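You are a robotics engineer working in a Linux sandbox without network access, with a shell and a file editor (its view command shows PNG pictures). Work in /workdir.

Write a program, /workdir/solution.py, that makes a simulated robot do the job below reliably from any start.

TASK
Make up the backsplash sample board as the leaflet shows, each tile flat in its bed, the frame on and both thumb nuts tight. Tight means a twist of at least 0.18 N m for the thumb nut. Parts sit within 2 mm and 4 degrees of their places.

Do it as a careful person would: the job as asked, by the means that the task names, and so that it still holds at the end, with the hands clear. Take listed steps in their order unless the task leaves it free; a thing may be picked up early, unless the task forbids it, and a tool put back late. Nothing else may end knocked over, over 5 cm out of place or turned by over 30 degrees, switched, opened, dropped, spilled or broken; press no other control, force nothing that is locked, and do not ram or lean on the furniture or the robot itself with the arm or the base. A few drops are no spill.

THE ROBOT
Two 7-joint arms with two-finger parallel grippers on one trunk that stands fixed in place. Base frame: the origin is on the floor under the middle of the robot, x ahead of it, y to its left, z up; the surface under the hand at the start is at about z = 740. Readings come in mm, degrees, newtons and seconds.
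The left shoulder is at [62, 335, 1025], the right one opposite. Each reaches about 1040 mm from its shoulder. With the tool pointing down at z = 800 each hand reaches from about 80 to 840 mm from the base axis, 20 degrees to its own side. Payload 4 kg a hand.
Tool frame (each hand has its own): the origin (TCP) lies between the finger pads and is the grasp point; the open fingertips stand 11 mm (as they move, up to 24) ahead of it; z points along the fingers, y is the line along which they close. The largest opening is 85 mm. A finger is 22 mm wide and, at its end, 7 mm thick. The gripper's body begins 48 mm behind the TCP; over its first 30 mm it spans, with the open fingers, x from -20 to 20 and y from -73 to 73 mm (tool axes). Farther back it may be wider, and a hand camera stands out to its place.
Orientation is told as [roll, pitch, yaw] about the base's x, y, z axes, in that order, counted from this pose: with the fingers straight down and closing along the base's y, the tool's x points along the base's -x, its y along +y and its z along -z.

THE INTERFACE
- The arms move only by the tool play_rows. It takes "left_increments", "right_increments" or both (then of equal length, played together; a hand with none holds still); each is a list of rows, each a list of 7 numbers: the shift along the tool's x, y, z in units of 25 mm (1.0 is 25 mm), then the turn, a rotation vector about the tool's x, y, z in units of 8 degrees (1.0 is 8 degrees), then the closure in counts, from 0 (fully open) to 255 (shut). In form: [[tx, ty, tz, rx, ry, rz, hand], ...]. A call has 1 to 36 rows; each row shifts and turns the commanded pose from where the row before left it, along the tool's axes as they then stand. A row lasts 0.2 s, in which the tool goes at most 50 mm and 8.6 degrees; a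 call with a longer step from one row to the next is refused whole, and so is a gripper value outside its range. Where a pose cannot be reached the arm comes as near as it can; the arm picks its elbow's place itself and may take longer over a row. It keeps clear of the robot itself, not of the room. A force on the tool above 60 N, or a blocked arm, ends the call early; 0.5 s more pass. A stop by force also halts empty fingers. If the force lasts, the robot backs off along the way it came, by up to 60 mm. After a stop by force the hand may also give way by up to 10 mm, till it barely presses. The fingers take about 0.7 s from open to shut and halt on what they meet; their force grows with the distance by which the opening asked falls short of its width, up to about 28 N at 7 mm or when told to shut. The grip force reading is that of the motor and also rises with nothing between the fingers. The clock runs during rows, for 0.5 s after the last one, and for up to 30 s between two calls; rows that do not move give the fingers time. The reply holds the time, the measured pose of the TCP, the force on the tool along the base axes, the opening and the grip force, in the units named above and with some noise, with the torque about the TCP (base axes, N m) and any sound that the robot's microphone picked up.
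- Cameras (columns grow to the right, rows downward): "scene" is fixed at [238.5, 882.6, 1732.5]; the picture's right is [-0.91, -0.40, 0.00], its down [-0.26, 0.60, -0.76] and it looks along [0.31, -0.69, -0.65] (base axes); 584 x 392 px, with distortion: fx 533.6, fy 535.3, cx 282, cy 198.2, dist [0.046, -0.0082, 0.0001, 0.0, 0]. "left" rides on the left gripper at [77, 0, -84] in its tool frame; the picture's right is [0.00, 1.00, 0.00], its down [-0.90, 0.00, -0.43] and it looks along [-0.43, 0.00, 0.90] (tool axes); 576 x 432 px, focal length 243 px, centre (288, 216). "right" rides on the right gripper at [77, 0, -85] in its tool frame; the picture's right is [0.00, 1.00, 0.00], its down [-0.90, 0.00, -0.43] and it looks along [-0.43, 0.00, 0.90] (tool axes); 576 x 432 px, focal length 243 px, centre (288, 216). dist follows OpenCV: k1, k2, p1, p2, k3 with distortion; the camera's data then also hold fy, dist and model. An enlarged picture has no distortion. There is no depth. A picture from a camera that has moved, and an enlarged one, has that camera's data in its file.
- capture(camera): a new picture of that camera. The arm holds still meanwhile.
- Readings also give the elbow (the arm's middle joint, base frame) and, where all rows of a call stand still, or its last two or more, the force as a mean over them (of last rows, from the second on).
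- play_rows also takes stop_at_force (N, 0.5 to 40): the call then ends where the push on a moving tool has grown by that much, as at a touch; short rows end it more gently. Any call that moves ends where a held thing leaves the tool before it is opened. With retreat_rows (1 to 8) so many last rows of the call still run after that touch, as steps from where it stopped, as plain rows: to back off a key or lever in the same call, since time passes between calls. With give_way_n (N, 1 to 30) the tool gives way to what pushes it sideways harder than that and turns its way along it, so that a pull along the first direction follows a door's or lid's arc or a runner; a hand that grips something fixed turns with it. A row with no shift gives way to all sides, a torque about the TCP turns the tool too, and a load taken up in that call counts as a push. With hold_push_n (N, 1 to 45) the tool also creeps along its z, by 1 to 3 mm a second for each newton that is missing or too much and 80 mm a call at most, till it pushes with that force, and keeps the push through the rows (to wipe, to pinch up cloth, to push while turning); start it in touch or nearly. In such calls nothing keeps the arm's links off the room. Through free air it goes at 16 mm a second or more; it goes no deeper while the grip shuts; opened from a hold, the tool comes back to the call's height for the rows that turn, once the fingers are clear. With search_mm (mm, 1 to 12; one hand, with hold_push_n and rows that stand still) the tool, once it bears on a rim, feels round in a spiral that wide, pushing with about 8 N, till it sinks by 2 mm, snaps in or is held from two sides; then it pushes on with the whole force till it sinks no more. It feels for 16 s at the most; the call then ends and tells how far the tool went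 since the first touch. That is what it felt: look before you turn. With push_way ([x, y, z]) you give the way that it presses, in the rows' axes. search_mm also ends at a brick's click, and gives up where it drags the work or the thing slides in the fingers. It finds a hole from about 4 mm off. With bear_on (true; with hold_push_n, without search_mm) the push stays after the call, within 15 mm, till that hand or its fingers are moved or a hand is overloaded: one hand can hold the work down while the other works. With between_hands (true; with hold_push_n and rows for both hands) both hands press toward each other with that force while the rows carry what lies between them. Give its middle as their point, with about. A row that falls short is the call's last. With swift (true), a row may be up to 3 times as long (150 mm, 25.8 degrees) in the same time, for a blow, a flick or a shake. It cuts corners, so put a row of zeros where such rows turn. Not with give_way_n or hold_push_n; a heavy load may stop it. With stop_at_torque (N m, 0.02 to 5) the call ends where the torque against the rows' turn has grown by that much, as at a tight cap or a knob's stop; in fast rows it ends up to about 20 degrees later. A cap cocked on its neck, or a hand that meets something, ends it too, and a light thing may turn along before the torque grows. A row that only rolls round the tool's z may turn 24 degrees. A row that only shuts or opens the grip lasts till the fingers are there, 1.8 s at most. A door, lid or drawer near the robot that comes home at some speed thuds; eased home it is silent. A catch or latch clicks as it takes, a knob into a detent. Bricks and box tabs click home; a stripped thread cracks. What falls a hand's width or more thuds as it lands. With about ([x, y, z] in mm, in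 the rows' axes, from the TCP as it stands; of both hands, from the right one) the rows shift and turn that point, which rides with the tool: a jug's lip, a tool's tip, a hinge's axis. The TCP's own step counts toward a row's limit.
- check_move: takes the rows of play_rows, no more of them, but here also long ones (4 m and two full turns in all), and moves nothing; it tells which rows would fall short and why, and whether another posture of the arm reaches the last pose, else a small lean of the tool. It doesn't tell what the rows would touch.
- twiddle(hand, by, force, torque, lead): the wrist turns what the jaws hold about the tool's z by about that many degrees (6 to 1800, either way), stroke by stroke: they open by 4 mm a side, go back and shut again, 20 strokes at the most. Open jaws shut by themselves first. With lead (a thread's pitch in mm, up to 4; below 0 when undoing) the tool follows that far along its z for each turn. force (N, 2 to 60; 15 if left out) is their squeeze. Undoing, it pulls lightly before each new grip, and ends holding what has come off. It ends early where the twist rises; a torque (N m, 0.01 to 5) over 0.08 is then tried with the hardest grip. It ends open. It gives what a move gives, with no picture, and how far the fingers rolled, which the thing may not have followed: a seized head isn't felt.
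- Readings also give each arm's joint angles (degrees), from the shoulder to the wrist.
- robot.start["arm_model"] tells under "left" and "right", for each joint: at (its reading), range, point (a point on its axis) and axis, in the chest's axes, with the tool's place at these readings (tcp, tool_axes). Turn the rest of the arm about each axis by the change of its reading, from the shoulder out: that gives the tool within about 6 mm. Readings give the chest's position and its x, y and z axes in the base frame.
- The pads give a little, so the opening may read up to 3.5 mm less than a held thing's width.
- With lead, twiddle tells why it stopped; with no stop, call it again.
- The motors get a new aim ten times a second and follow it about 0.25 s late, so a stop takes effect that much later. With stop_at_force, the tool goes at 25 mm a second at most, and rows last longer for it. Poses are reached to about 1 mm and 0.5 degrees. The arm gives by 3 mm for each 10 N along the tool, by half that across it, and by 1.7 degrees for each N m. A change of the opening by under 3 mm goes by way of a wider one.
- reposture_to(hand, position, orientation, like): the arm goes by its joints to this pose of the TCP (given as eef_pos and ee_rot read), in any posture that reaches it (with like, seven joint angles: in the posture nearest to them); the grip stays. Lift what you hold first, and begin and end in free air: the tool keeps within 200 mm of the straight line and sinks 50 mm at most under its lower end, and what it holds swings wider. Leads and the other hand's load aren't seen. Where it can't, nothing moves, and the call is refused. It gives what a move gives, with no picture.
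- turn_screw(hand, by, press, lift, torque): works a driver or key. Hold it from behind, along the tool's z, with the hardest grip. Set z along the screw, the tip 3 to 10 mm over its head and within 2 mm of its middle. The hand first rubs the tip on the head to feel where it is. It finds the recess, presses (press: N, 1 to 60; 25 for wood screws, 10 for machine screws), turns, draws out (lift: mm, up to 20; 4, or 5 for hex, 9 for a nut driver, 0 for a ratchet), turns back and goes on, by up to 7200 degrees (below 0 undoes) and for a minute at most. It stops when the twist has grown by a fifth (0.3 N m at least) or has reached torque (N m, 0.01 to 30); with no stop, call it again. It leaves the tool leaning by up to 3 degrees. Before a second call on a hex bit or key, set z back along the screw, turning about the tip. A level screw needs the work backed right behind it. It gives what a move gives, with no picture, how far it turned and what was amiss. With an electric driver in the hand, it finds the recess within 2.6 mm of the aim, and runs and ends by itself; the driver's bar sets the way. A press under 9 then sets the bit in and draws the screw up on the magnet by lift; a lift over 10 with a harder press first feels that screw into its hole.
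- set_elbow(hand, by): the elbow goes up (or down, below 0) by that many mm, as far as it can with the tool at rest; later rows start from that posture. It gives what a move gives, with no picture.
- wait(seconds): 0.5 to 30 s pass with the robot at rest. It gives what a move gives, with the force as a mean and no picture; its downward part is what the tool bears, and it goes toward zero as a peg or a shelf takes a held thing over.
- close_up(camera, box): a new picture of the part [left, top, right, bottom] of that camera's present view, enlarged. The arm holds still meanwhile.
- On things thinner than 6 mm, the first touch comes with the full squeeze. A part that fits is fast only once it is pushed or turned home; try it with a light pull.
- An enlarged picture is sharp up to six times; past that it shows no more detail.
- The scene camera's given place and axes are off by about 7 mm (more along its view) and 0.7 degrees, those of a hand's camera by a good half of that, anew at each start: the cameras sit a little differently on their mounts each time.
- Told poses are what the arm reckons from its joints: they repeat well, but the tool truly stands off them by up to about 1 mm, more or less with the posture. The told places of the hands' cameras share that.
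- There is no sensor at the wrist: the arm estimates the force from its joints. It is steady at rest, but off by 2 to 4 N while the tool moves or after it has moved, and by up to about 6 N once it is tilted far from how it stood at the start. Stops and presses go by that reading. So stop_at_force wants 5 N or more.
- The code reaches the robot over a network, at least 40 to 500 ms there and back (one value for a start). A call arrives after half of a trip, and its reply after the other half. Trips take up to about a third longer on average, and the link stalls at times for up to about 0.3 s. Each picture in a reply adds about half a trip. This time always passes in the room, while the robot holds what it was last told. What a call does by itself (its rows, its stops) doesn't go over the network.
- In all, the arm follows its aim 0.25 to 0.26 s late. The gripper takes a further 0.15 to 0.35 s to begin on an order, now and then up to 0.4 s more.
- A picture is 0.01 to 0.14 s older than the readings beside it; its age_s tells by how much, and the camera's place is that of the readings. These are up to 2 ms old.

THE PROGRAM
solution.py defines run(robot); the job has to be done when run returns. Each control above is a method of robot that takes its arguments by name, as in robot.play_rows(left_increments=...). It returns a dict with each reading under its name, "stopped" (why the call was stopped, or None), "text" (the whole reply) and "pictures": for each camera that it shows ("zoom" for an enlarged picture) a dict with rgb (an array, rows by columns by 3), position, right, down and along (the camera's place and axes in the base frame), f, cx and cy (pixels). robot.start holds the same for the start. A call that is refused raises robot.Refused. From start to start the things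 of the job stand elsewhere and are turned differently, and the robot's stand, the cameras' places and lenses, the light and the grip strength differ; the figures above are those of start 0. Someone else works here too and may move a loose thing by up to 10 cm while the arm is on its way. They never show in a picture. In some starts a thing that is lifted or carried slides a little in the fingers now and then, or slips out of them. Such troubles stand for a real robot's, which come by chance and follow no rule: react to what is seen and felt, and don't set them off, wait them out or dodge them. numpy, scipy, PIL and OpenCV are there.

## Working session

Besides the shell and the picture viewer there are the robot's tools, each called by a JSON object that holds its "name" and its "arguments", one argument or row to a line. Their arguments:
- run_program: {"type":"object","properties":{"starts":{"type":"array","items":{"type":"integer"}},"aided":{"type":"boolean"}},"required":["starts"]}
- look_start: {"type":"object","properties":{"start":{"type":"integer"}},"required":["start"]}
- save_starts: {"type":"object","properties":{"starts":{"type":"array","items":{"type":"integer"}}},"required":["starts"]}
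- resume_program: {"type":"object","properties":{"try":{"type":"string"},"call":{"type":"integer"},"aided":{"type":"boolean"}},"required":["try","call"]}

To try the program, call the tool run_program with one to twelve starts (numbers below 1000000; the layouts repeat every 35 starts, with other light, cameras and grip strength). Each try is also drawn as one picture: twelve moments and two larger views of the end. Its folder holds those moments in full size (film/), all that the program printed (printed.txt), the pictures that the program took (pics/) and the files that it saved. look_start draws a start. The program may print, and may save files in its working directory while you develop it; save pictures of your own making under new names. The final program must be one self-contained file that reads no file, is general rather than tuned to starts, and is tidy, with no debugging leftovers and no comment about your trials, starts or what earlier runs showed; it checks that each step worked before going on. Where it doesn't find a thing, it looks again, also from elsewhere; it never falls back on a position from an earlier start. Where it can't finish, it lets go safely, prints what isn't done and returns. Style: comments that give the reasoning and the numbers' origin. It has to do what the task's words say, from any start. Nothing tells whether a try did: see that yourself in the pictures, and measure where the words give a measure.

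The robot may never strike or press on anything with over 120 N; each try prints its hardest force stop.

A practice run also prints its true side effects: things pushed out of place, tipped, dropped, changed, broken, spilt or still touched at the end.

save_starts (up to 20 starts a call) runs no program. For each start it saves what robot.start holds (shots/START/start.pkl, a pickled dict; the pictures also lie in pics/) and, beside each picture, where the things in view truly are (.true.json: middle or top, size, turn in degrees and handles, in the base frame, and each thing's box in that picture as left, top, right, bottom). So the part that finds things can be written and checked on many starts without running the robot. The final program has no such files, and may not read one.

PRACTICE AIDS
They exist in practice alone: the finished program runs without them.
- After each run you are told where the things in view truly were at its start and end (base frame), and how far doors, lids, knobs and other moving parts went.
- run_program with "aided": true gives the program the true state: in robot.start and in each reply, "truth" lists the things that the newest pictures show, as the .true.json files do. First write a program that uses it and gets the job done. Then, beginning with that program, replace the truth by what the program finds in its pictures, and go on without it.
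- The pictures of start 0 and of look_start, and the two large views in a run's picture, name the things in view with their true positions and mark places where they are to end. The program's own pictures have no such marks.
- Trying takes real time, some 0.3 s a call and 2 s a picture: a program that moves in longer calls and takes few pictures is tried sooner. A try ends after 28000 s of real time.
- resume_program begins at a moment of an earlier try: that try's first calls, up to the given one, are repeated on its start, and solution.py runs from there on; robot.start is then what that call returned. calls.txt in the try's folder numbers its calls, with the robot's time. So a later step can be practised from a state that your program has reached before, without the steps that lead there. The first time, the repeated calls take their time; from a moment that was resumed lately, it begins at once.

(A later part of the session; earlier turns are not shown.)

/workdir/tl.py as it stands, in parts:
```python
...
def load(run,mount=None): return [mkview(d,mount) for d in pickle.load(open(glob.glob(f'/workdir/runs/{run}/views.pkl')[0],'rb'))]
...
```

```bash
cd /workdir; sed -n 400,800p src/f_job.py; cat src/dev.py
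```

```text
            self.doubts.append(part)
            raise
        if blockers:
            return self.clear_away(blockers, keep_clear + swept(part, shift), depth + 1)
        self.slide(hand, part, shift)

    def clear_away(self, blockers, keep_clear, depth=0):
        """Take one of the parts that lie in the way out of it, which may first need room made for it."""
        if depth > 4:
            raise Trouble("the parts are in each other's way")
        options = []
        for part in (part for part in blockers if part.kind != "frame"):
            for hand in self.layout.able(part):
                with suppress(Trouble):
                    takers = self.takers(part.kind)
                    place, others = self.layout.plan_place(part, [hand], takers, keep_clear)
                    options.append((len(others), hand not in takers, hand, part, place, others))
        if not options:
            return self.drag(blockers[0], keep_clear, depth)
        _, _, hand, part, place, others = min(options, key=lambda option: option[:2])
        if others:
            return self.clear_away(others, keep_clear + [Thing(part.kind, place, part.size + 10)], depth + 1)
        self.transfer(hand, part, place)

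    def pull_board(self, shift):
        """Slide the board by the frame if that is on, by a bearer while the beds are empty, or else by a stud."""
        if FRAME_STEP in self.done:
            grips, width, tips, most = grips_on("frame"), BAR_WIDTH, BEARER + 1.5, 120
        elif self.done:
            # The board swivels about a stud, so it goes only a short way before the next look.
            grips, width, tips, most = [flat([x, 0, 0], 90) for x in (STUD_X, -STUD_X)], 6, BEARER + 2, 30
        else:
            grips, width, tips, most = [flat([x, y, 0], 90) for x in (STUD_X, -STUD_X) for y in (0, 35, -35)], 26, RIB + 0.8, 80
        shift = shift * min(1.0, most / np.linalg.norm(shift))

        def cost(choice):
            """A pull in line with the middle, and from ahead of it, turns the board least."""
            hand, grip = choice
            point, lever = self.board.pose(grip.p), self.board.pose.R @ grip.p
            return (abs(np.cross(lever, unit(shift))[2]) - 0.3 * lever @ unit(shift)
                    + 1000 * (not in_reach(hand, point)) + 1000 * (not in_reach(hand, point + shift)))

        hand, grip = min(((hand, grip) for hand in self.hands for grip in grips), key=cost)
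        if cost((hand, grip)) > 500:
            raise Trouble("the board cannot be reached")

        def tool():
            place = self.board.pose @ grip
            return Pose(at_height(place.p, TABLE + tips + tip_reach(width)), tool_axes(wrist_yaws(place.yaw)[0]))

        self.travel(hand, tool().at(TRAVEL), opening=width + 2 * SPARE + 2)
        self.measure_board(hand, [hand.look()], 10)
        goal = tool()
        hand.go(goal.raised(12), step=15)
        if hand.feel(goal.p[2]):
            hand.go(hand.aim.raised(0.8))
        self.close_on(hand, "board", width)
        stopped = hand.play(hand.waypoints(hand.aim, hand.aim.shifted(shift), 5))
        hand.aim = hand.pose
        self.release(hand)
        if stopped:
            raise Trouble(f"the {hand.name} arm {stopped}")
        self.survey()

    # ------------------------------------------------------------ the leaflet's steps

    def hover(self, hand, step, height):
        """Hold the load at this height over its place and look at both. Returns the tool pose that puts it home.

        Load and board are measured with the same camera, so that errors of the arm and the camera cancel.
        """
        kind, goal = hand.load.kind, self.tool_for(hand, self.home(step))
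        # The load is looked at while it is still out of line, so that its edges cannot be mistaken for the board's.
        if kind == "frame":
            self.carry(hand, goal.nudged([-30, 0, 0, 0, 0, 0]))
        else:
            self.carry(hand, Pose(goal.p, rot_z(np.copysign(20, 180 - yaw_and_lean(goal.R)[0])) @ goal.R))
        load = Thing(kind, hand.pose @ hand.held)
        self.measure_load(hand, hand.look(np.r_[load.outline(10, -8), load.outline(10, load.height)]))
        for _ in range(3):
            hand.go(self.tool_for(hand, self.home(step).raised(height)), step=10)
            bed = Thing(kind, self.home(step))
            self.measure_board(hand, [hand.look()] + ([hand.look(bed.outline(20))] if step in BEDS else []), 8)
            # If much is left to correct, the correction is checked by another look.
            if np.abs(hand.aim.offset_to(self.tool_for(hand, self.home(step).raised(height)))).max() < 3:
                break
        self.check_grip(hand, kind, load.width)
        return self.tool_for(hand, self.home(step))

    def leave(self, hand, step):
        """From here on the load is no longer carried, but waits at its place to be checked."""
        self.set_down, hand.load = hand.load, None
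        self.set_down.pose = self.home(step)

    def lay_tile(self, hand, step):
        goal = self.hover(hand, step, THICK + 7)
        # The joints are too narrow for a finger: the tips stay just above the neighbours and the tile drops home.
        tips = min(goal([x, 0, tip_reach(hand.opening)])[2] for x in (-FINGER_WIDTH / 2, FINGER_WIDTH / 2))
        goal = goal.raised(max(0.0, hand.table + FLOOR + THICK + 0.7 - tips))
        hand.go(goal, step=3)
        hand.settle(goal, 0.15, 10)
        self.leave(hand, step)
        self.release(hand)

    def press(self, hand, point, yaw, above=10):
        """Touch a point with the shut fingertips; returns the height at which they bear."""
        tool = Pose(point + UP * tip_reach(0), tool_axes(yaw))
        hand.closure = SHUT
        hand.go(tool.at(max(hand.aim.p[2], tool.p[2] + above)), tool.raised(above), step=15)
        hand.feel(tool.p[2] - 7, expected=tool.p[2] + 1.5)
        return hand.tips

    def skim(self, hand, kind, home, yaw):
        """Pass the open fingers to and fro just above the laid tiles: what stands proud is pushed in over its bed."""
        opening = SIZES[kind][1] + 20
        tool = Pose(at_height(home.p, hand.table + FLOOR + THICK + 0.8 + tip_reach(opening)), tool_axes(yaw))
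        hand.closure = counts(opening)
        hand.go(tool.at(max(hand.aim.p[2], tool.p[2] + 15)), tool.raised(15), step=15)
        if not hand.feel(tool.p[2]):
            hand.settle(tool)
            # Each finger goes 0.5 mm past the seated tile's edge, which makes up for the arm's lag.
            stops = [hand.aim.nudged([0, y, 0, 0, 0, 0]) for y in (0, 10.5, -10.5, 0)]
            hand.play([pose for a, b in zip(stops, stops[1:]) for pose in hand.waypoints(a, b, 1.5, ease=False)],
                      stop_at_force=15)

    def rub(self, hand, tile, home, width):
        """Draw the tile under the fingertips to its bed, then round in a spiral, so that it drops in."""
        middle = hand.aim.shifted(at_height(home.p - tile.p, 0))
        middle = Pose(middle.p, rot_z(wrap(home.yaw - tile.yaw, 180)) @ middle.R)
        rows = hand.waypoints(hand.aim, middle, 1.5, 2, ease=False) + spiral(middle, width, 1.5)
        hand.play(rows[:36], hold_push_n=7)
        hand.aim = hand.pose

    def check_tile(self, step):
        """Look at the tile and press on both its ends; if it rides on a rib or a neighbour, coax it in."""
        kind, shape, lying = step[0], SHAPES[step[0]], self.set_down.pose
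        hands = self.layout.reaching(self.home(step).p)
        hand = self.working if self.working in hands else hands[0]
        yaw = min(wrist_yaws(self.board.pose.yaw), key=lambda yaw: abs(yaw - yaw_and_lean(hand.aim.R)[0]))
        for attempt in range(8):
            stand = Pose(self.home(step).p + UP * 80, tool_axes(yaw))
            if hand is self.working and gap_xy(hand.aim.p, stand.p) < 50:
                hand.go(hand.aim.raised(15), step=15)
                hand.closure = counts(60)
                hand.go(stand, step=25)
            else:
                self.travel(hand, stand, opening=60)
            views = [hand.look(), hand.look(Thing(kind, self.home(step)).outline(16, THICK))]
            self.measure_board(hand, views, 6, part_blocks(kind, lying, 2))
            home = self.home(step)
            seated = locate(views[1:], home, shape, (0.8, 0.8, 0.5, 0.3, 0.3, 0.8))
            free = max((locate(views[1:], start, shape, (6, 6, 5, 12, 7, 7)) for start in (home.raised(2), lying)),
                       key=lambda fit: fit.merit)
            if seated.support > 0.6 and seated.count > 0.85 * free.count:
                half = (SIZES[kind][0] - FINGER_WIDTH - 4) / 2
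                # An end that is too far is pressed as near to it as the arm gets.
                lines = [home([[x * share, 0, THICK] for share in (1, 0.7, 0.4, 0)]) for x in (half, -half)]
                ends = [line[in_reach(hand, line, -15).argmax()] for line in lines]
                rises = [self.press(hand, end, yaw) - (TABLE + FLOOR + THICK) for end in ends]
                # Seated tiles read within 0.8 mm. On a rib, at least one of these points stands 2.5 mm high.
                if np.abs(rises).max() < 1.5:
                    return hand.go(hand.aim.raised(40), step=20)
                if min(rises) < -3:
                    raise Trouble(f"the {kind} does not fill its bed")
            if free.support < 0.55 and attempt:
                raise Trouble(f"the {kind} is not at its bed")
            if attempt % 2 == 0:
                self.skim(hand, kind, home, yaw)
                continue
            self.set_down.pose = lying = free.pose
            if self.press(hand, lying([0, 0, THICK]), yaw + wrap(lying.yaw - yaw, 180)) < TABLE + FLOOR + THICK - 3:
                raise Trouble(f"the {kind}'s bed is empty")
            # The arm lags 1 to 2 mm behind its aim against the friction, so the spiral is wider than the play.
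            self.rub(hand, lying, home, 2.3 + 0.25 * attempt)
        raise Trouble(f"the {kind} does not go down in its bed")

    def frame_grip(self, frame, hand):
        """A grip and tool yaw with which the hand can both pick up the frame and put it on."""
        for grip in self.layout.free_grips(frame, hand):
            for yaw in wrist_yaws(frame.pose.yaw):
                for turn in (0, 180):
                    place = self.home(FRAME_STEP) @ flat([0, 0, 0], turn)
                    if in_reach(hand, place(grip.p)) and abs(wrap(yaw + place.yaw - frame.pose.yaw - 180)) <= WINDOW:
                        return grip, yaw
        return None

    def on_studs(self, frame):
        """Whether both holes of a frame at this pose are past the studs' pointed ends."""
        holes = np.abs((self.board.pose.inverse() @ frame)([[STUD_X, 0, 0], [-STUD_X, 0, 0]]))
        return holes[:, 2].max() < STUD - 5 and gap_xy(holes, [STUD_X, 0, 0]).max() < 6

    def put_frame(self, hand, step):
        tips = STUD - BEARER
        goal = self.hover(hand, step, tips + 8)
        hand.go(goal.raised(tips + 2), step=4)
        hand.settle(goal.raised(tips + 2), 0.2, 6)
        # With the frame resting lightly on the studs' pointed ends, a small spiral lets each hole find its stud.
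        low = hand.aim.raised(-6)
        hand.follow(hand.waypoints(hand.aim, low, 2, ease=False) + spiral(low, 2.5, 0.8))
        hand.feel(goal.p[2] - 2)
        self.check_grip(hand, "frame", BAR_WIDTH)
        self.leave(hand, step)
        self.release(hand)

    def check_frame(self, step):
        """See that the frame lies on its bearers, and press it down where it has caught on a stud."""
        frame, home = self.set_down, self.home(step)
        for _ in range(4):
            hand = self.working or self.layout.reaching(home.p)[0]
            self.travel(hand, self.over(hand, home.p, TABLE + 170, 180), opening=85)
            views = [hand.look()]
            fit = max((locate(views, start, SHAPES["frame"], (4, 4, 5, 3, 2, 2)) for start in (home.raised(2), frame.pose)),
                      key=lambda fit: fit.merit)
            if fit.support < 0.65 or not self.on_studs(fit.pose):
                raise Trouble("the frame is not on the studs")
            frame.pose = fit.pose
            spots = fit.pose([[x, y, frame.height] for x in (-100, 0, 100) for y in (BAR_Y, -BAR_Y)])
            rises = spots[:, 2] - home.p[2] - frame.height
            if rises.max() < 2.5:
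                return
            reached = [any(in_reach(hand, spot) for hand in self.hands) for spot in spots]
            spot = spots[np.where(reached, rises, -np.inf).argmax()]
            hand = self.layout.reaching(spot)[0]
            self.travel(hand, Pose(at_height(spot, TRAVEL), tool_axes(180)), opening=0)
            self.press(hand, spot, 180)
            hand.feel(TABLE + BEARER + frame.height + tip_reach(0) - 3)
        raise Trouble("the frame does not go down on its bearers")

    def put_nut(self, hand, step):
        self.tight = False
        tip = STUD - home_of(step).p[2]
        for _ in range(3):
            goal = self.hover(hand, step, tip + 7).raised(tip)
            hand.go(goal.raised(2), step=4)
            hand.settle(goal.raised(2), 0.25, 6)
            hand.feel(goal.p[2] - 12, step=1)
            # On the stud's pointed end the nut sinks some 4 mm before the thread stops it.
            if hand.pose.p[2] > goal.p[2] - 2:
                hand.play([hand.aim] * 3, hold_push_n=8, search_mm=3)
                hand.aim = hand.pose
            self.check_grip(hand, "nut", hand.load.width)
            if hand.pose.p[2] < goal.p[2] - 2:
                self.leave(hand, step)
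                return self.screw(hand)
        raise Trouble("the nut does not go on the stud")

    def screw(self, hand):
        """Run the nut in the jaws down: some 7 turns, of which a call makes up to 3."""
        for _ in range(6):
            hand.reading = self.robot.twiddle(hand=hand.name, by=1800, force=15, torque=TIGHT, lead=PITCH)
            stopped = hand.reading["stopped"]
            if stopped:
                self.tight = "rose to the torque" in stopped
                break
        hand.aim, hand.closure = hand.pose, counts(40)
        hand.go(hand.aim.raised(45), step=12)

    def check_nut(self, step):
        """A nut is done when it has taken the twist and is seen to lie on the frame; a cocked one stops higher."""
        hand = self.layout.reaching(self.home(step).p)[0]
        hand = self.working if self.working in self.layout.reaching(self.home(step).p) else hand
        for _ in range(3):
            self.travel(hand, Pose(self.home(step).p + UP * 70, tool_axes(180)), opening=40)
            nut = Thing("nut", self.home(step))
            views = [hand.look(), hand.look(np.r_[nut.outline(12), nut.outline(12, 26)])]
            self.measure_board(hand, views[:1], 8, part_blocks("nut", self.home(step).raised(5), 6))
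            fit = locate(views[1:], self.home(step).raised(4), SHAPES["nut"], (1, 1, 8, 4, 4, 0))
            if fit.support < 0.5:
                raise Trouble("the nut is not on the stud")
            rise = fit.pose.p[2] - self.home(step).p[2]
            if self.tight and rise < 2:
                return
            goal = Pose(self.home(step).p + UP * (max(rise, 0) + nut.height - GRIP_DEPTHS["nut"] + tip_reach(26)), tool_axes(180))
            hand.go(goal.raised(12), step=15)
            hand.settle(goal.raised(12))
            hand.feel(goal.p[2])
            if self.tight:
                hand.reading = self.robot.twiddle(hand=hand.name, by=-360, force=25, lead=-PITCH)
            self.screw(hand)
        raise Trouble("the nut does not run down")

    # ------------------------------------------------------------ the loop

    def advance(self, step):
        """Do the one thing that the step needs next."""
        kind, layout = step[0], self.layout
        put, check = {"frame": (self.put_frame, self.check_frame),
                      "nut": (self.put_nut, self.check_nut)}.get(kind, (self.lay_tile, self.check_tile))
        if self.set_down:
            check(step)
            self.done.append(step)
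            self.astray = [lost for lost in self.astray if lost is not self.set_down]
            kinds = [ahead[0] for ahead in self.ahead]
            layout.parts = [part for part in layout.parts if part is not self.set_down and part.kind in kinds]
            self.set_down = None
            return
        strays = [part for part in layout.parts if not part.on_table and part.kind != kind]
        if strays:
            return self.clear_away(strays, [])
        # The studs need not be within reach until the frame is on and the table has emptied.
        shift, blockers = layout.plan_board([ahead for ahead in self.ahead if (ahead[0] == "nut") == (kind == "nut")])
        if blockers:
            return self.clear_away(blockers, swept(self.board, shift))
        if shift is not None:
            return self.pull_board(shift)
        parts = [part for part in layout.parts if part.kind == kind]
        if not parts:
            raise Trouble(f"no {kind} is in sight")
        if kind == "frame":
            part, hand = parts[0], self.layout.reaching(parts[0].pose.p)[0]
            grip = self.frame_grip(part, hand)
            if not grip:
                return self.drag(part, [])
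        else:
            takers = self.layout.reaching(self.home(step).p)
            # Of like parts, one that has dropped on the board comes first, then the one that is easiest to get.
            part = min(parts, key=lambda part: (part.on_table, not self.layout.able(part), not set(self.layout.able(part)) & set(takers),
                                                gap_xy(part.pose.p, self.board.pose.p)))
            able = self.layout.able(part)
            if not able:
                return self.drag(part, [])
            if not set(able) & set(takers):
                return self.hand_over(part, able + takers)
            hand = next(hand for hand in takers if hand in able)
            grip = (min(layout.free_grips(part, hand), key=lambda grip: abs(wrap((part.pose @ grip).yaw, 180))),)
        self.pick(hand, part, *grip)
        if part.upturned:
            return self.turn_over(hand)
        put(hand, step)

    def let_go(self):
        """Put what is held back where it came from, or note where it fell, and lift the hand off the work."""
        hand = self.working
        if hand is None:
            return
        hand.aim, part = hand.pose, hand.load
        if part:
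            with suppress(*self.failures):
                self.check_grip(hand, part.kind, part.width)
                try:
                    self.lower(hand, part.pose)
                except self.failures:
                    self.check_grip(hand, part.kind, part.width)
                    hand.feel(TABLE + tip_reach(hand.opening))
            part.pose = hand.pose @ hand.held
            self.astray.append(part)
        if part or hand.aim.p[2] < TRAVEL - 1:
            self.release(hand)

    def recover(self):
        """Let go and look again. A part that has fallen almost home is checked there, and not picked up again."""
        if self.set_down and self.set_down not in self.astray:
            self.astray.append(self.set_down)
        self.set_down = None
        self.let_go()
        self.survey()
        step = self.ahead[0]
        for part in self.layout.parts:
            if part.kind == step[0] and self.rechecks.count(step) < 2 and self.almost_home(part, step):
                self.rechecks.append(step)
                self.set_down = part

    def almost_home(self, part, step):
        if step == FRAME_STEP:
            return self.on_studs(part.pose)
        x, y, _ = np.abs(self.home(step).inverse()(part.pose.p))
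        if part.kind == "nut":
            return max(x, y) < 3
        # A tile that lies along its bed with its middle in it can be drawn home.
        return x < 0.4 * part.size[0] and y < 7 and abs(wrap(part.pose.yaw - self.board.pose.yaw, 180)) < 10

    def run(self):
        troubles, unsure = 0, True
        for _ in range(MOST_ACTIONS):
            if not self.ahead or troubles >= MOST_TROUBLES:
                break
            try:
                if unsure:
                    self.recover()
                    unsure = False
                self.advance(self.ahead[0])
            except self.failures as trouble:
                print(f"Working on the {name_of(self.ahead[0])}: {trouble}. Looking again.")
                troubles, unsure = troubles + 1, True
        with suppress(*self.failures):
            self.let_go()
        with suppress(*self.failures):
            self.park(self.working or self.left)
        if self.ahead:
            print("Not done: " + "; ".join(name_of(step) for step in self.ahead))
        else:
            print("The board is made up: ten tiles, the frame, both nuts tight.")


def run(robot):
    Job(robot).run()


# ======== development only: logging wrappers
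import pickle, time, traceback, functools
LOG = open('log.txt', 'w')
np.set_printoptions(suppress=True, linewidth=220)
DEV = dict(t=0, call=0, n=0, job=None, truth=None, ctx=[], views=[])
def log(*a): print(f"[{DEV['call']} {DEV['t']:.0f}s]" + ' ' * len(DEV['ctx']), *a, file=LOG, flush=True)
def P(p): return f'{np.round(p.p,1).tolist()} y{p.yaw:.1f} t{p.tilt:.1f}'
def show(x):
    if isinstance(x, Hand): return x.name
    if isinstance(x, Thing): return f'{x.kind}@{np.round(x.pose.p).astype(int).tolist()}/{x.pose.yaw:.0f}'
    if isinstance(x, Pose): return P(x)
    if isinstance(x, View): return f'v{x.n}'
    if isinstance(x, Block): return 'b'
    if isinstance(x, np.ndarray): return str(np.round(x, 1).tolist())
    if isinstance(x, (list, tuple)): return '[' + ','.join(show(v) for v in x[:4]) + ('..' if len(x) > 4 else '') + ']'
    if isinstance(x, float): return f'{x:.2f}'
    return str(x)
class Spy:
    def __init__(s, r): s.r = r; s.Refused = r.Refused; s.start = r.start
    def __getattr__(s, k):
        def f(**kw):
            out = getattr(s.r, k)(**kw); DEV['call'] += 1; DEV['t'] = out.get('time', DEV['t'])
            if 'truth' in out and k in ('capture', 'close_up'): DEV['truth'] = out['truth']
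            if k in ('capture', 'close_up'): DEV['campos'] = list(out['pictures'].values())[0]['position']
            extra = [l for l in out['text'].split('\n') if not l.startswith(('left_', 'right_', 'chest', 'time', 'stopped in', 'left joints', 'right joints'))] if k in ('play_rows', 'twiddle') else []
            if k == 'twiddle' or extra or (out.get('stopped') and 'changed by as much' not in out['stopped']):
                h = DEV['job'].working; n = h.name if h else 'left'
                log('!', k, out[n + '_eef_pos'], out[n + '_opening'], (out.get('stopped') or '')[:150], ' | '.join(extra)[:250])
            return out
        return f
def trace(cls, name, after=None):
    f = getattr(cls, name)
    def g(*a, **k):
        if after is None: log('>', name, *[show(x) for x in a[1:]])
        DEV['ctx'].append(name)
        try: r = f(*a, **k)
        except Trouble as t:
            if not hasattr(t, 'said'): t.said = 1; log('TROUBLE', t)
            raise
        finally: DEV['ctx'].pop()
        if after: after(r, *a)
        return r
    setattr(cls, name, g)
for n in 'survey pick transfer slide pull_board lay_tile check_tile put_frame check_frame put_nut check_nut screw let_go skim rub turn_over'.split(): trace(Job, n)
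trace(Job, 'survey', lambda r, j: log('found', show(j.board), *[show(p) for p in j.layout.parts]))
trace(Job, 'calibrate', lambda r, j, h: log('mount', h.name, np.round(MOUNT.offset_to(h.mount), 2), P(j.board.pose)))
trace(Job, 'press', lambda r, j, h, *a: log('press', round(r - 764, 2)))
trace(Job, 'pick', lambda r, j, h, p, *a: log('picked ground', round(p.pose.p[2] - 740, 2), 'o', h.opening, 'held', np.round(h.held.p, 2), 'j', h.reading[h.name + '_joint angles']))
trace(Hand, "settle", lambda r, h, goal, *a: a and a[0] < .3 and log("settled", np.round(goal.offset_to(h.pose), 2)))
trace(Job, "seek", lambda r, j, lost, *a: log("seek", show(lost), "->", r and P(r.pose), [(t["centre"], t["yaw"], t["tilt"]) for t in DEV["truth"] or [] if gap_xy(t["centre"], lost.pose.p) < 90 and t["size"][0] == lost.size[0]]))
trace(Hand, 'feel', lambda r, h, lowest, *a: DEV['ctx'][-1] in ('put_frame', 'put_nut', 'slide', 'pull_board', 'transfer', 'turn_over', 'skim') and log('feel', r, round(h.pose.p[2] - lowest, 1)))
_look = Hand.look
def look(h, *a):
    v = _look(h, *a); v.n = DEV['n']; DEV['n'] += 1; j = DEV['job']; T = lambda p: p and (p.p, p.R)
    d = dict(tag='/'.join(DEV['ctx']), hand=h.name, rgb=v.rgb, f=v.f, centre=v.centre, tool=T(v.tool), camera=T(v.camera), opening=v.opening, truth=DEV['truth'],
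             board=T(j.board and j.board.pose), done=list(j.done), load=h.load and h.load.kind, held=T(h.held), gripped=T(h.gripped), call=DEV['call'], told=v.tool.inverse()(DEV['campos']))
    d['rgb'] = cv2.imencode('.png', d['rgb'])[1]
    pickle.dump(d, open('views.pk', 'ab'))
    return v
Hand.look = look
_locate = locate
def locate(views, pose, shape, spread, blocks=(), held=False):
    f = _locate(views, pose, shape, spread, blocks, held)
    name = [k for k, s in {**SHAPES, 'upturned': UPTURNED_NUT}.items() if s.halves is shape.halves] or ['board']
    if not {'calibrate', 'seek', 'lean', 'measure_load'} & set(DEV['ctx']):
        log('fit', name[0], 'H' if held else '', show(views), spread[0], np.round(pose.offset_to(f.pose), 2), f's{f.support:.2f} n{f.count}')
    return f
def note_truth(r, j, step):
    if DEV['truth']:
        h = j.home(step).p; t = min([t for t in DEV['truth'] if 'board' not in t['name'] and ('frame' in t['name']) == (step[0] == 'frame')], key=lambda t: gap_xy(t['centre'], h))
        log('TRUTH', step, t['foot_top_z'], t['tilt'], np.round(np.array(t['centre'][:2]) - h[:2], 1))
for n in ('check_tile', 'check_frame', 'check_nut'): trace(Job, n, note_truth)
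trace(Job, 'measure_load', lambda r, j, h, v: log('load', show(v), h.load.kind, np.round(h.gripped.offset_to(h.held), 2), f's{r.support:.2f} n{r.count}'))
import random
INJECT = 0
_carry, _follow = Job.carry, Hand.follow
def carry(j, h, place):
    DEV['inject'] = random.random() < INJECT and 'let_go' not in DEV['ctx']; DEV['carrying'] = 1
    try: _carry(j, h, place)
    finally: DEV['inject'] = False
def follow(h, poses):
    if DEV.get('inject') and len(poses) > 8:
        DEV['inject'] = False; k = random.randrange(1, len(poses) - 3); way = [h.aim] + poses[:k + 3][-36:]
        rows = [np.r_[q[:3] / 25, q[3:] / 8].tolist() + [255] for q in (a.offset_to(b) for a, b in zip(way, way[1:]))]
        for r in rows[-4:]: r[6] = counts(h.opening + 6)
        h.reading = h.robot.play_rows(**{h.name + '_increments': rows}); h.aim = way[-1]; h.grip(255)
        log('INJECT drop', h.load.kind, P(h.pose @ h.held)); raise Trouble('injected drop')
    _follow(h, poses)
Job.carry, Hand.follow = carry, follow
def run(robot):
    DEV['job'] = job = Job(Spy(robot)); t0 = time.process_time()
    try: job.run()
    except Exception: log(traceback.format_exc()); print('CRASH', traceback.format_exc()[-400:])
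    log('END cpu', round(time.process_time() - t0))
_lean = locate_leaning
def locate_leaning(views, thing, reach):
    DEV['ctx'].append('lean'); f = _lean(views, thing, reach); DEV['ctx'].pop()
    log('lean', show(views), show(thing), P(f.pose), f's{f.support:.2f} n{f.count}'); return f
```

```bash
cd /workdir; cat ed.py; cat t24.py; grep -n -B14 -A6 "did not come down" runs/020_start11/log.txt | cut -c1-260; python3 - <<'E'
import json,glob
f=sorted(glob.glob('shots/3/**/*scene*.true.json',recursive=True))[0]
d=json.load(open(f))
d=d if isinstance(d,list) else d.get('things',d)
for t in d: print({k:t[k] for k in t if k in('name','centre','size')})
E
```

```text
def sub(path, pairs):
    s=open(path).read()
    for a,b in pairs:
        if isinstance(a,tuple):
            i=s.index(a[0]); j=s.index(a[1],i) if a[1] else len(s); s=s[:i]+b+s[j:]
        else:
            assert s.count(a)==1,(a,s.count(a)); s=s.replace(a,b)
    open(path,'w').write(s)
from tl import *
import re
# where did the tile end, in board axes; how high were the tips meant to be above the felt height
for run in sys.argv[1:]:
    V=loadpk(run); L=open(f'runs/{run}/log.txt').read().split('\n')
    for i,v in enumerate(V[:-1]):
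        d=v.d; n=V[i+1]
        if not d['load'] or n.d['load'] or 'check_tile' not in n.tag: continue
        k=d['load']; g=v.tool@Pose(*d['gripped'])
        T=[t for t in n.d['truth'] if abs(t['size'][0]-SIZES[k][0])<1.5 and abs(t['size'][1]-SIZES[k][1])<1.5]
        t1=min(T,key=lambda t:np.linalg.norm(np.array(t['centre'])-g.p))
        b1=[t for t in n.d['truth'] if 'board' in t['name']][0]
        step=STEPS[len(d['done'])]; Bb=Pose(*n.d['board'])
        B=flat([*b1['centre'][:2],740],Bb.yaw); e=(B@home_of(step)).inverse()(np.array(t1['centre'],float))
        calls=[(int(l[1:l.index(' ')]),l) for l in L if l.startswith('[')]
        pr=[float(l.split()[-1]) for c,l in calls if c>n.d['call'] and ' press ' in l]; pr=[p for p in pr if p<1][:2]
        se=[l[l.index('settled')+8:] for c,l in calls if c>=d['call'] and 'settled' in l][:1]
        if t1['tilt'] or '-a' in run: print(run[4:],d['hand'][0],f'{k:13s}',step[1:],'end',np.round(e[:2],1),'tilt',t1['tilt'],'clear',pr and round(Bb.p[2]+.5-740-np.mean(pr),1),se,'yaw',round(yaw_and_lean(v.tool.R)[0]),round(Bb.yaw))
        else: OK=globals().setdefault('OKS',[]); OK.append((pr and Bb.p[2]+.5-740-np.mean(pr) or 0,abs(step[2])<20 or step[2]<0))
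a=np.array(OKS); print(np.round(np.sort(a[a[:,1]>0,0]),1))
10-[48 124s]  feel True 4.8
11-[50 128s] > pull_board [-80.0, -8.0, 0.0]
12-[53 134s]  fit board  [v12] 10 [-0.38  0.71 -0.89  0.17 -0.34  0.05] s0.85 n214
13-[55 138s]  feel False 0.5
14-[60 150s]   > survey
15-[73 176s]  found board@[602, 30, 740]/-97 frame@[684, 332, 741]/2 travertine@[702, -292, 740]/36 travertine@[844, -360, 740]/8 travertine@[644, -396, 740]/8 travertine@[748, -164, 740]/36 long amber@[584, -218, 740]/116 medium amber@[564, -138, 740]/8 long 
16-[73 176s] > transfer right long amber@[584, -218, 740]/116 [600.0, -270.0, 740.0] y-66.6 t0.0
17-[73 176s]   > pick right long amber@[584, -218, 740]/116 [0.0, 0.0, 0.0] y0.0 t0.0
18-[77 193s]    fit long amber  [v18] 10 [ 0.96  0.8  -1.99 -0.08 -0.25 -0.65] s1.00 n61
19-[81 201s]  picked ground -0.03 o 23.2 held [ 0.    0.   25.23] j [15.5, 48.9, 6.1, 87.4, -6.7, 44.1, -71.3]
20-[84 208s]  feel True 5.1
21-[86 212s] > transfer right medium amber@[564, -138, 740]/8 [670.0, -240.0, 740.0] y23.4 t0.0
22-[86 212s]   > pick right medium amber@[564, -138, 740]/8 [0.0, 0.0, 0.0] y0.0 t0.0
23-[89 217s]    fit medium amber  [v19] 10 [ 1.44  1.41 -0.84 -0.03 -0.26 -1.73] s0.81 n56
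24:[92 224s]    TROUBLE the fingers did not come down beside the medium amber
25-[92 224s] > let_go
26-[94 227s]  > survey
27-[108 256s] found board@[602, 30, 740]/-97 frame@[682, 332, 741]/2 travertine@[700, -292, 740]/40 travertine@[750, -166, 740]/32 travertine@[646, -396, 740]/8 travertine@[844, -360, 740]/8 long amber@[600, -270, 740]/112 medium amber@[566, -138, 740]/8 long 
28-[108 256s] > transfer right long amber@[600, -270, 740]/112 [580.0, -280.0, 740.0] y-6.6 t0.0
29-[108 256s]   > pick right long amber@[600, -270, 740]/112 [0.0, 0.0, 0.0] y0.0 t0.0
30-[112 274s]    fit long amber  [v25] 10 [ 0.36 -1.17 -1.43 -0.06 -0.15  0.51] s1.00 n66
{'name': 'sample board', 'centre': [714.0, 36.0, 762.0], 'size': [280.0, 194.0, 44.0]}
{'name': 'travertine tile', 'centre': [605.0, -203.0, 745.0], 'size': [100.0, 50.0, 10.0]}
{'name': 'travertine tile', 'centre': [628.0, -297.0, 745.0], 'size': [100.0, 50.0, 10.0]}
{'name': 'medium slate strip', 'centre': [654.0, -398.0, 745.0], 'size': [64.0, 23.0, 10.0]}
{'name': 'short glass strip', 'centre': [535.0, -85.0, 745.0], 'size': [40.0, 23.0, 10.0]}
{'name': 'long glass strip', 'centre': [534.0, -254.0, 745.0], 'size': [92.0, 23.0, 10.0]}
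{'name': 'short marble strip', 'centre': [541.0, -391.0, 745.0], 'size': [40.0, 23.0, 10.0]}
{'name': 'long glass strip', 'centre': [536.0, 43.0, 745.0], 'size': [92.0, 23.0, 10.0]}
{'name': 'medium glass strip', 'centre': [885.0, -305.0, 745.0], 'size': [64.0, 23.0, 10.0]}
{'name': 'travertine tile', 'centre': [682.0, -201.0, 745.0], 'size': [100.0, 50.0, 10.0]}
{'name': 'travertine tile', 'centre': [749.0, -343.0, 745.0], 'size': [100.0, 50.0, 10.0]}
{'name': 'sample frame', 'centre': [676.0, 310.0, 744.0], 'size': [276.0, 190.0, 9.0]}
{'name': 'thumb nut', 'centre': [525.0, 496.0, 747.0], 'size': [26.0, 25.0, 14.0]}
{'name': 'thumb nut', 'centre': [609.0, 468.0, 747.0], 'size': [26.0, 25.0, 14.0]}
{'name': 'model end wall', 'centre': [610.0, -487.0, 780.0], 'size': [107.0, 6.0, 66.0]}
{'name': 'model partition', 'centre': [610.0, -529.0, 780.0], 'size': [107.0, 6.0, 66.0]}
```

```bash
cd /workdir; for s in 10 11 9 8; do echo == $s; grep -n -E "> lay_tile|skim|rub|press|TRUTH|TROUBLE" runs/020_start$s/log.txt | cut -c1-110 | awk '/lay_tile/{if(f)print b; b=""; f=0} {b=b"\n"$0} /skim/{f=1} END{if(f)print b}'; done | head -120
```

```text
== 10

44:[160 377s] > lay_tile right [travertine,52,54]
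53:[176 401s]   > skim right travertine [676.4, -24.2, 753.2] y-96.2 t0.0 263.94
59:[189 430s]   press -1.4
60:[189 430s]   > rub right [676.7, -25.7, 751.7] y-96.5 t1.1 [676.6, -23.9, 754.1] y-96.2 t0.0 2.55
65:[195 441s]   > skim right travertine [676.6, -24.0, 753.4] y-96.2 t0.0 263.94
71:[208 470s]   press -1.4
72:[208 470s]   > rub right [676.4, -24.2, 752.0] y-95.9 t2.3 [676.5, -23.8, 754.0] y-96.2 t0.0 3.05
77:[216 490s]   press -1.4
78:[218 496s]   press -1.5
79:[219 498s] TRUTH ('travertine', 52, 54) [754.0, 764.0] 0 [-0.8  1.8]

103:[293 638s] > lay_tile right [short black,-14,13.50]
112:[306 658s]   > skim right short black [643.1, 45.9, 753.3] y-96.1 t0.0 263.82
118:[319 689s]   press -1.4
119:[319 689s]   > rub right [643.4, 47.3, 754.7] y-96.4 t4.5 [643.0, 46.0, 753.7] y-96.2 t0.0 2.55
124:[325 700s]   > skim right short black [642.8, 46.0, 753.6] y-96.1 t0.0 263.82
130:[338 729s]   press -1.4
131:[338 729s]   > rub right [643.0, 47.4, 754.7] y-96.1 t9.9 [642.6, 46.3, 753.2] y-96.1 t0.0 3.05
136:[344 740s]   > skim right short black [643.0, 45.9, 753.8] y-96.2 t0.0 263.82
142:[355 767s]   press -1.3
143:[355 767s]   > rub right [643.4, 48.5, 757.0] y-95.8 t3.3 [643.1, 46.2, 753.9] y-96.1 t0.0 3.55
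148:[361 778s]   > skim right short black [643.2, 45.7, 753.8] y-96.1 t0.0 263.82
154:[374 807s]   press -1.5
155:[376 812s]   press -1.5
156:[377 814s] TRUTH ('short black', -14, 13.5) [754.0, 764.0] 0 [-1.1  0.9]

210:[509 1069s] > lay_tile right [medium amber,70,-13.50]
219:[526 1094s]   > skim right medium amber [607.8, -35.0, 754.0] y-96.2 t0.0 263.98
225:[535 1118s]   press -1.4
226:[535 1118s]   > rub right [607.9, -35.1, 754.6] y-96.1 t1.3 [607.8, -34.8, 754.5] y-96.2 t0.0 2.55
231:[543 1138s]   press -1.3
232:[545 1143s]   press -1.3
233:[546 1145s] TRUTH ('medium amber', 70, -13.5) [754.0, 764.0] 0 [-1.   1.9]
== 11

99:[289 592s] > lay_tile left [short black,-14,13.50]
108:[313 620s]   > skim left short black [617.8, 42.8, 753.3] y-96.4 t0.0 83.62
114:[324 644s]   press -0.6
115:[324 644s]   > rub left [618.2, 42.8, 756.3] y-96.2 t4.4 [618.1, 42.6, 753.5] y-96.4 t0.0 2.55
120:[332 661s]   press -0.8
121:[334 665s]   press -0.7
122:[335 667s] TRUTH ('short black', -14, 13.5) [754.0, 764.0] 0 [1.2 0.5]

190:[503 937s] > lay_tile right [travertine,-52,-54]
199:[524 963s]   > skim right travertine [555.4, 87.5, 753.0] y-96.9 t0.0 263.19
205:[535 987s]   press -0.5
206:[535 987s]   > rub right [556.0, 91.6, 754.9] y-97.6 t4.6 [555.7, 87.4, 753.6] y-96.9 t0.0 2.55
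211:[543 1005s]   press -0.4
212:[545 1010s]   press -0.5
213:[546 1012s] TRUTH ('travertine', -52, -54) [754.0, 764.0] 0 [ 0.3 -0.3]

221:[569 1052s] > lay_tile right [travertine,52,-54]
230:[588 1078s]   > skim right travertine [544.4, -15.8, 752.5] y-96.9 t0.0 263.66
236:[601 1103s]   press 1.6
237:[601 1103s]   > rub right [543.2, -15.9, 755.6] y-96.6 t4.0 [544.4, -16.5, 753.4] y-96.9 t0.0 2.55
242:[609 1120s]   press -0.5
243:[611 1126s]   press -0.4
244:[612 1127s] TRUTH ('travertine', 52, -54) [754.0, 764.0] 0 [-0.1  0.3]
256:[640 1186s] TRUTH ('frame', 0, 0) [764.0, 773.0] 0 [0.9 0.4]
274:[668 1414s] TRUTH ('nut', -122.0, 0) [773.0, 788.0] 0 [ 1.6 -0.7]
300:[708 1660s] TRUTH ('nut', 122.0, 0) [773.0, 788.0] 0 [ 1.  -0.2]
== 9

186:[498 917s] > lay_tile right [travertine,52,-54]
195:[513 938s]   > skim right travertine [568.2, -4.9, 753.3] y-85.1 t0.0 274.74
201:[524 962s]   press -0.8
202:[524 962s]   > rub right [568.9, -6.8, 751.5] y-84.9 t0.6 [568.4, -5.0, 754.2] y-85.1 t0.0 2.55
207:[530 972s]   > skim right travertine [568.3, -5.3, 753.8] y-85.1 t0.0 274.74
213:[540 995s]   press -0.8
214:[540 995s]   > rub right [568.8, -5.6, 751.4] y-85.0 t2.3 [568.7, -5.2, 753.7] y-85.1 t0.0 3.05
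219:[546 1005s]   > skim right travertine [568.4, -5.4, 753.6] y-85.1 t0.0 274.74
225:[557 1028s]   press -0.5
226:[557 1028s]   > rub right [568.6, -2.8, 753.8] y-84.7 t4.5 [568.4, -5.7, 753.7] y-85.1 t0.0 3.55
231:[563 1038s]   > skim right travertine [568.6, -5.3, 753.7] y-85.1 t0.0 274.74
237:[572 1061s]   press -0.7
238:[574 1066s]   press -1.0
239:[575 1068s] TRUTH ('travertine', 52, -54) [754.0, 764.0] 0 [-0.4  1.5]
251:[607 1128s] TRUTH ('frame', 0, 0) [764.0, 773.0] 0 [ 0.1 -1.2]
270:[638 1355s] TRUTH ('nut', -122.0, 0) [773.0, 788.0] 0 [-0.7  0.1]
288:[669 1583s] TRUTH ('nut', 122.0, 0) [773.0, 788.0] 0 [-0.6  0.1]
== 8

78:[245 418s] > lay_tile left [short black,-14,13.50]
87:[264 439s]   > skim left short black [675.6, 240.2, 753.2] y91.4 t0.0 91.34
93:[274 459s]   press 0.2
94:[274 459s]   > rub left [675.3, 235.8, 759.8] y91.3 t2.2 [675.7, 240.3, 753.1] y91.4 t0.0 2.55
99:[282 474s]   press 0.1
100:[284 478s]   press 0.1
101:[285 479s] TRUTH ('short black', -14, 13.5) [754.0, 764.0] 0 [-0.6  0.7]

195:[492 837s] > lay_tile left [medium amber,70,-13.50]
204:[509 856s]   > skim left medium amber [701.1, 324.7, 752.9] y91.3 t0.0 91.24
210:[522 878s]   press 0.2
211:[522 878s]   > rub left [700.8, 324.1, 754.2] y92.0 t4.4 [701.1, 324.8, 753.3] y91.3 t0.0 2.55
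216:[530 893s]   press 0.4
217:[532 897s]   press 0.2
218:[533 899s] TRUTH ('medium amber', 70, -13.5) [754.0, 764.0] 0 [-0.1  0.3]

255:[631 1071s] > lay_tile left [travertine,52,-54]
264:[648 1090s]   > skim left travertine [742.1, 307.1, 753.3] y91.3 t0.0 91.37
270:[660 1113s]   press 0.3
271:[662 1118s]   press 0.5
272:[663 1120s] TRUTH ('travertine', 52, -54) [754.0, 764.0] 0 [0.1 1.1]
284:[691 1166s] TRUTH ('frame', 0, 0) [764.0, 773.0] 0 [0.  1.6]
302:[719 1383s] TRUTH ('nut', -122.0, 0) [773.0, 788.0] 0 [0.5 1.7]
320:[748 1608s] TRUTH ('nut', 122.0, 0) [773.0, 788.0] 0 [0.2 2.1]
```

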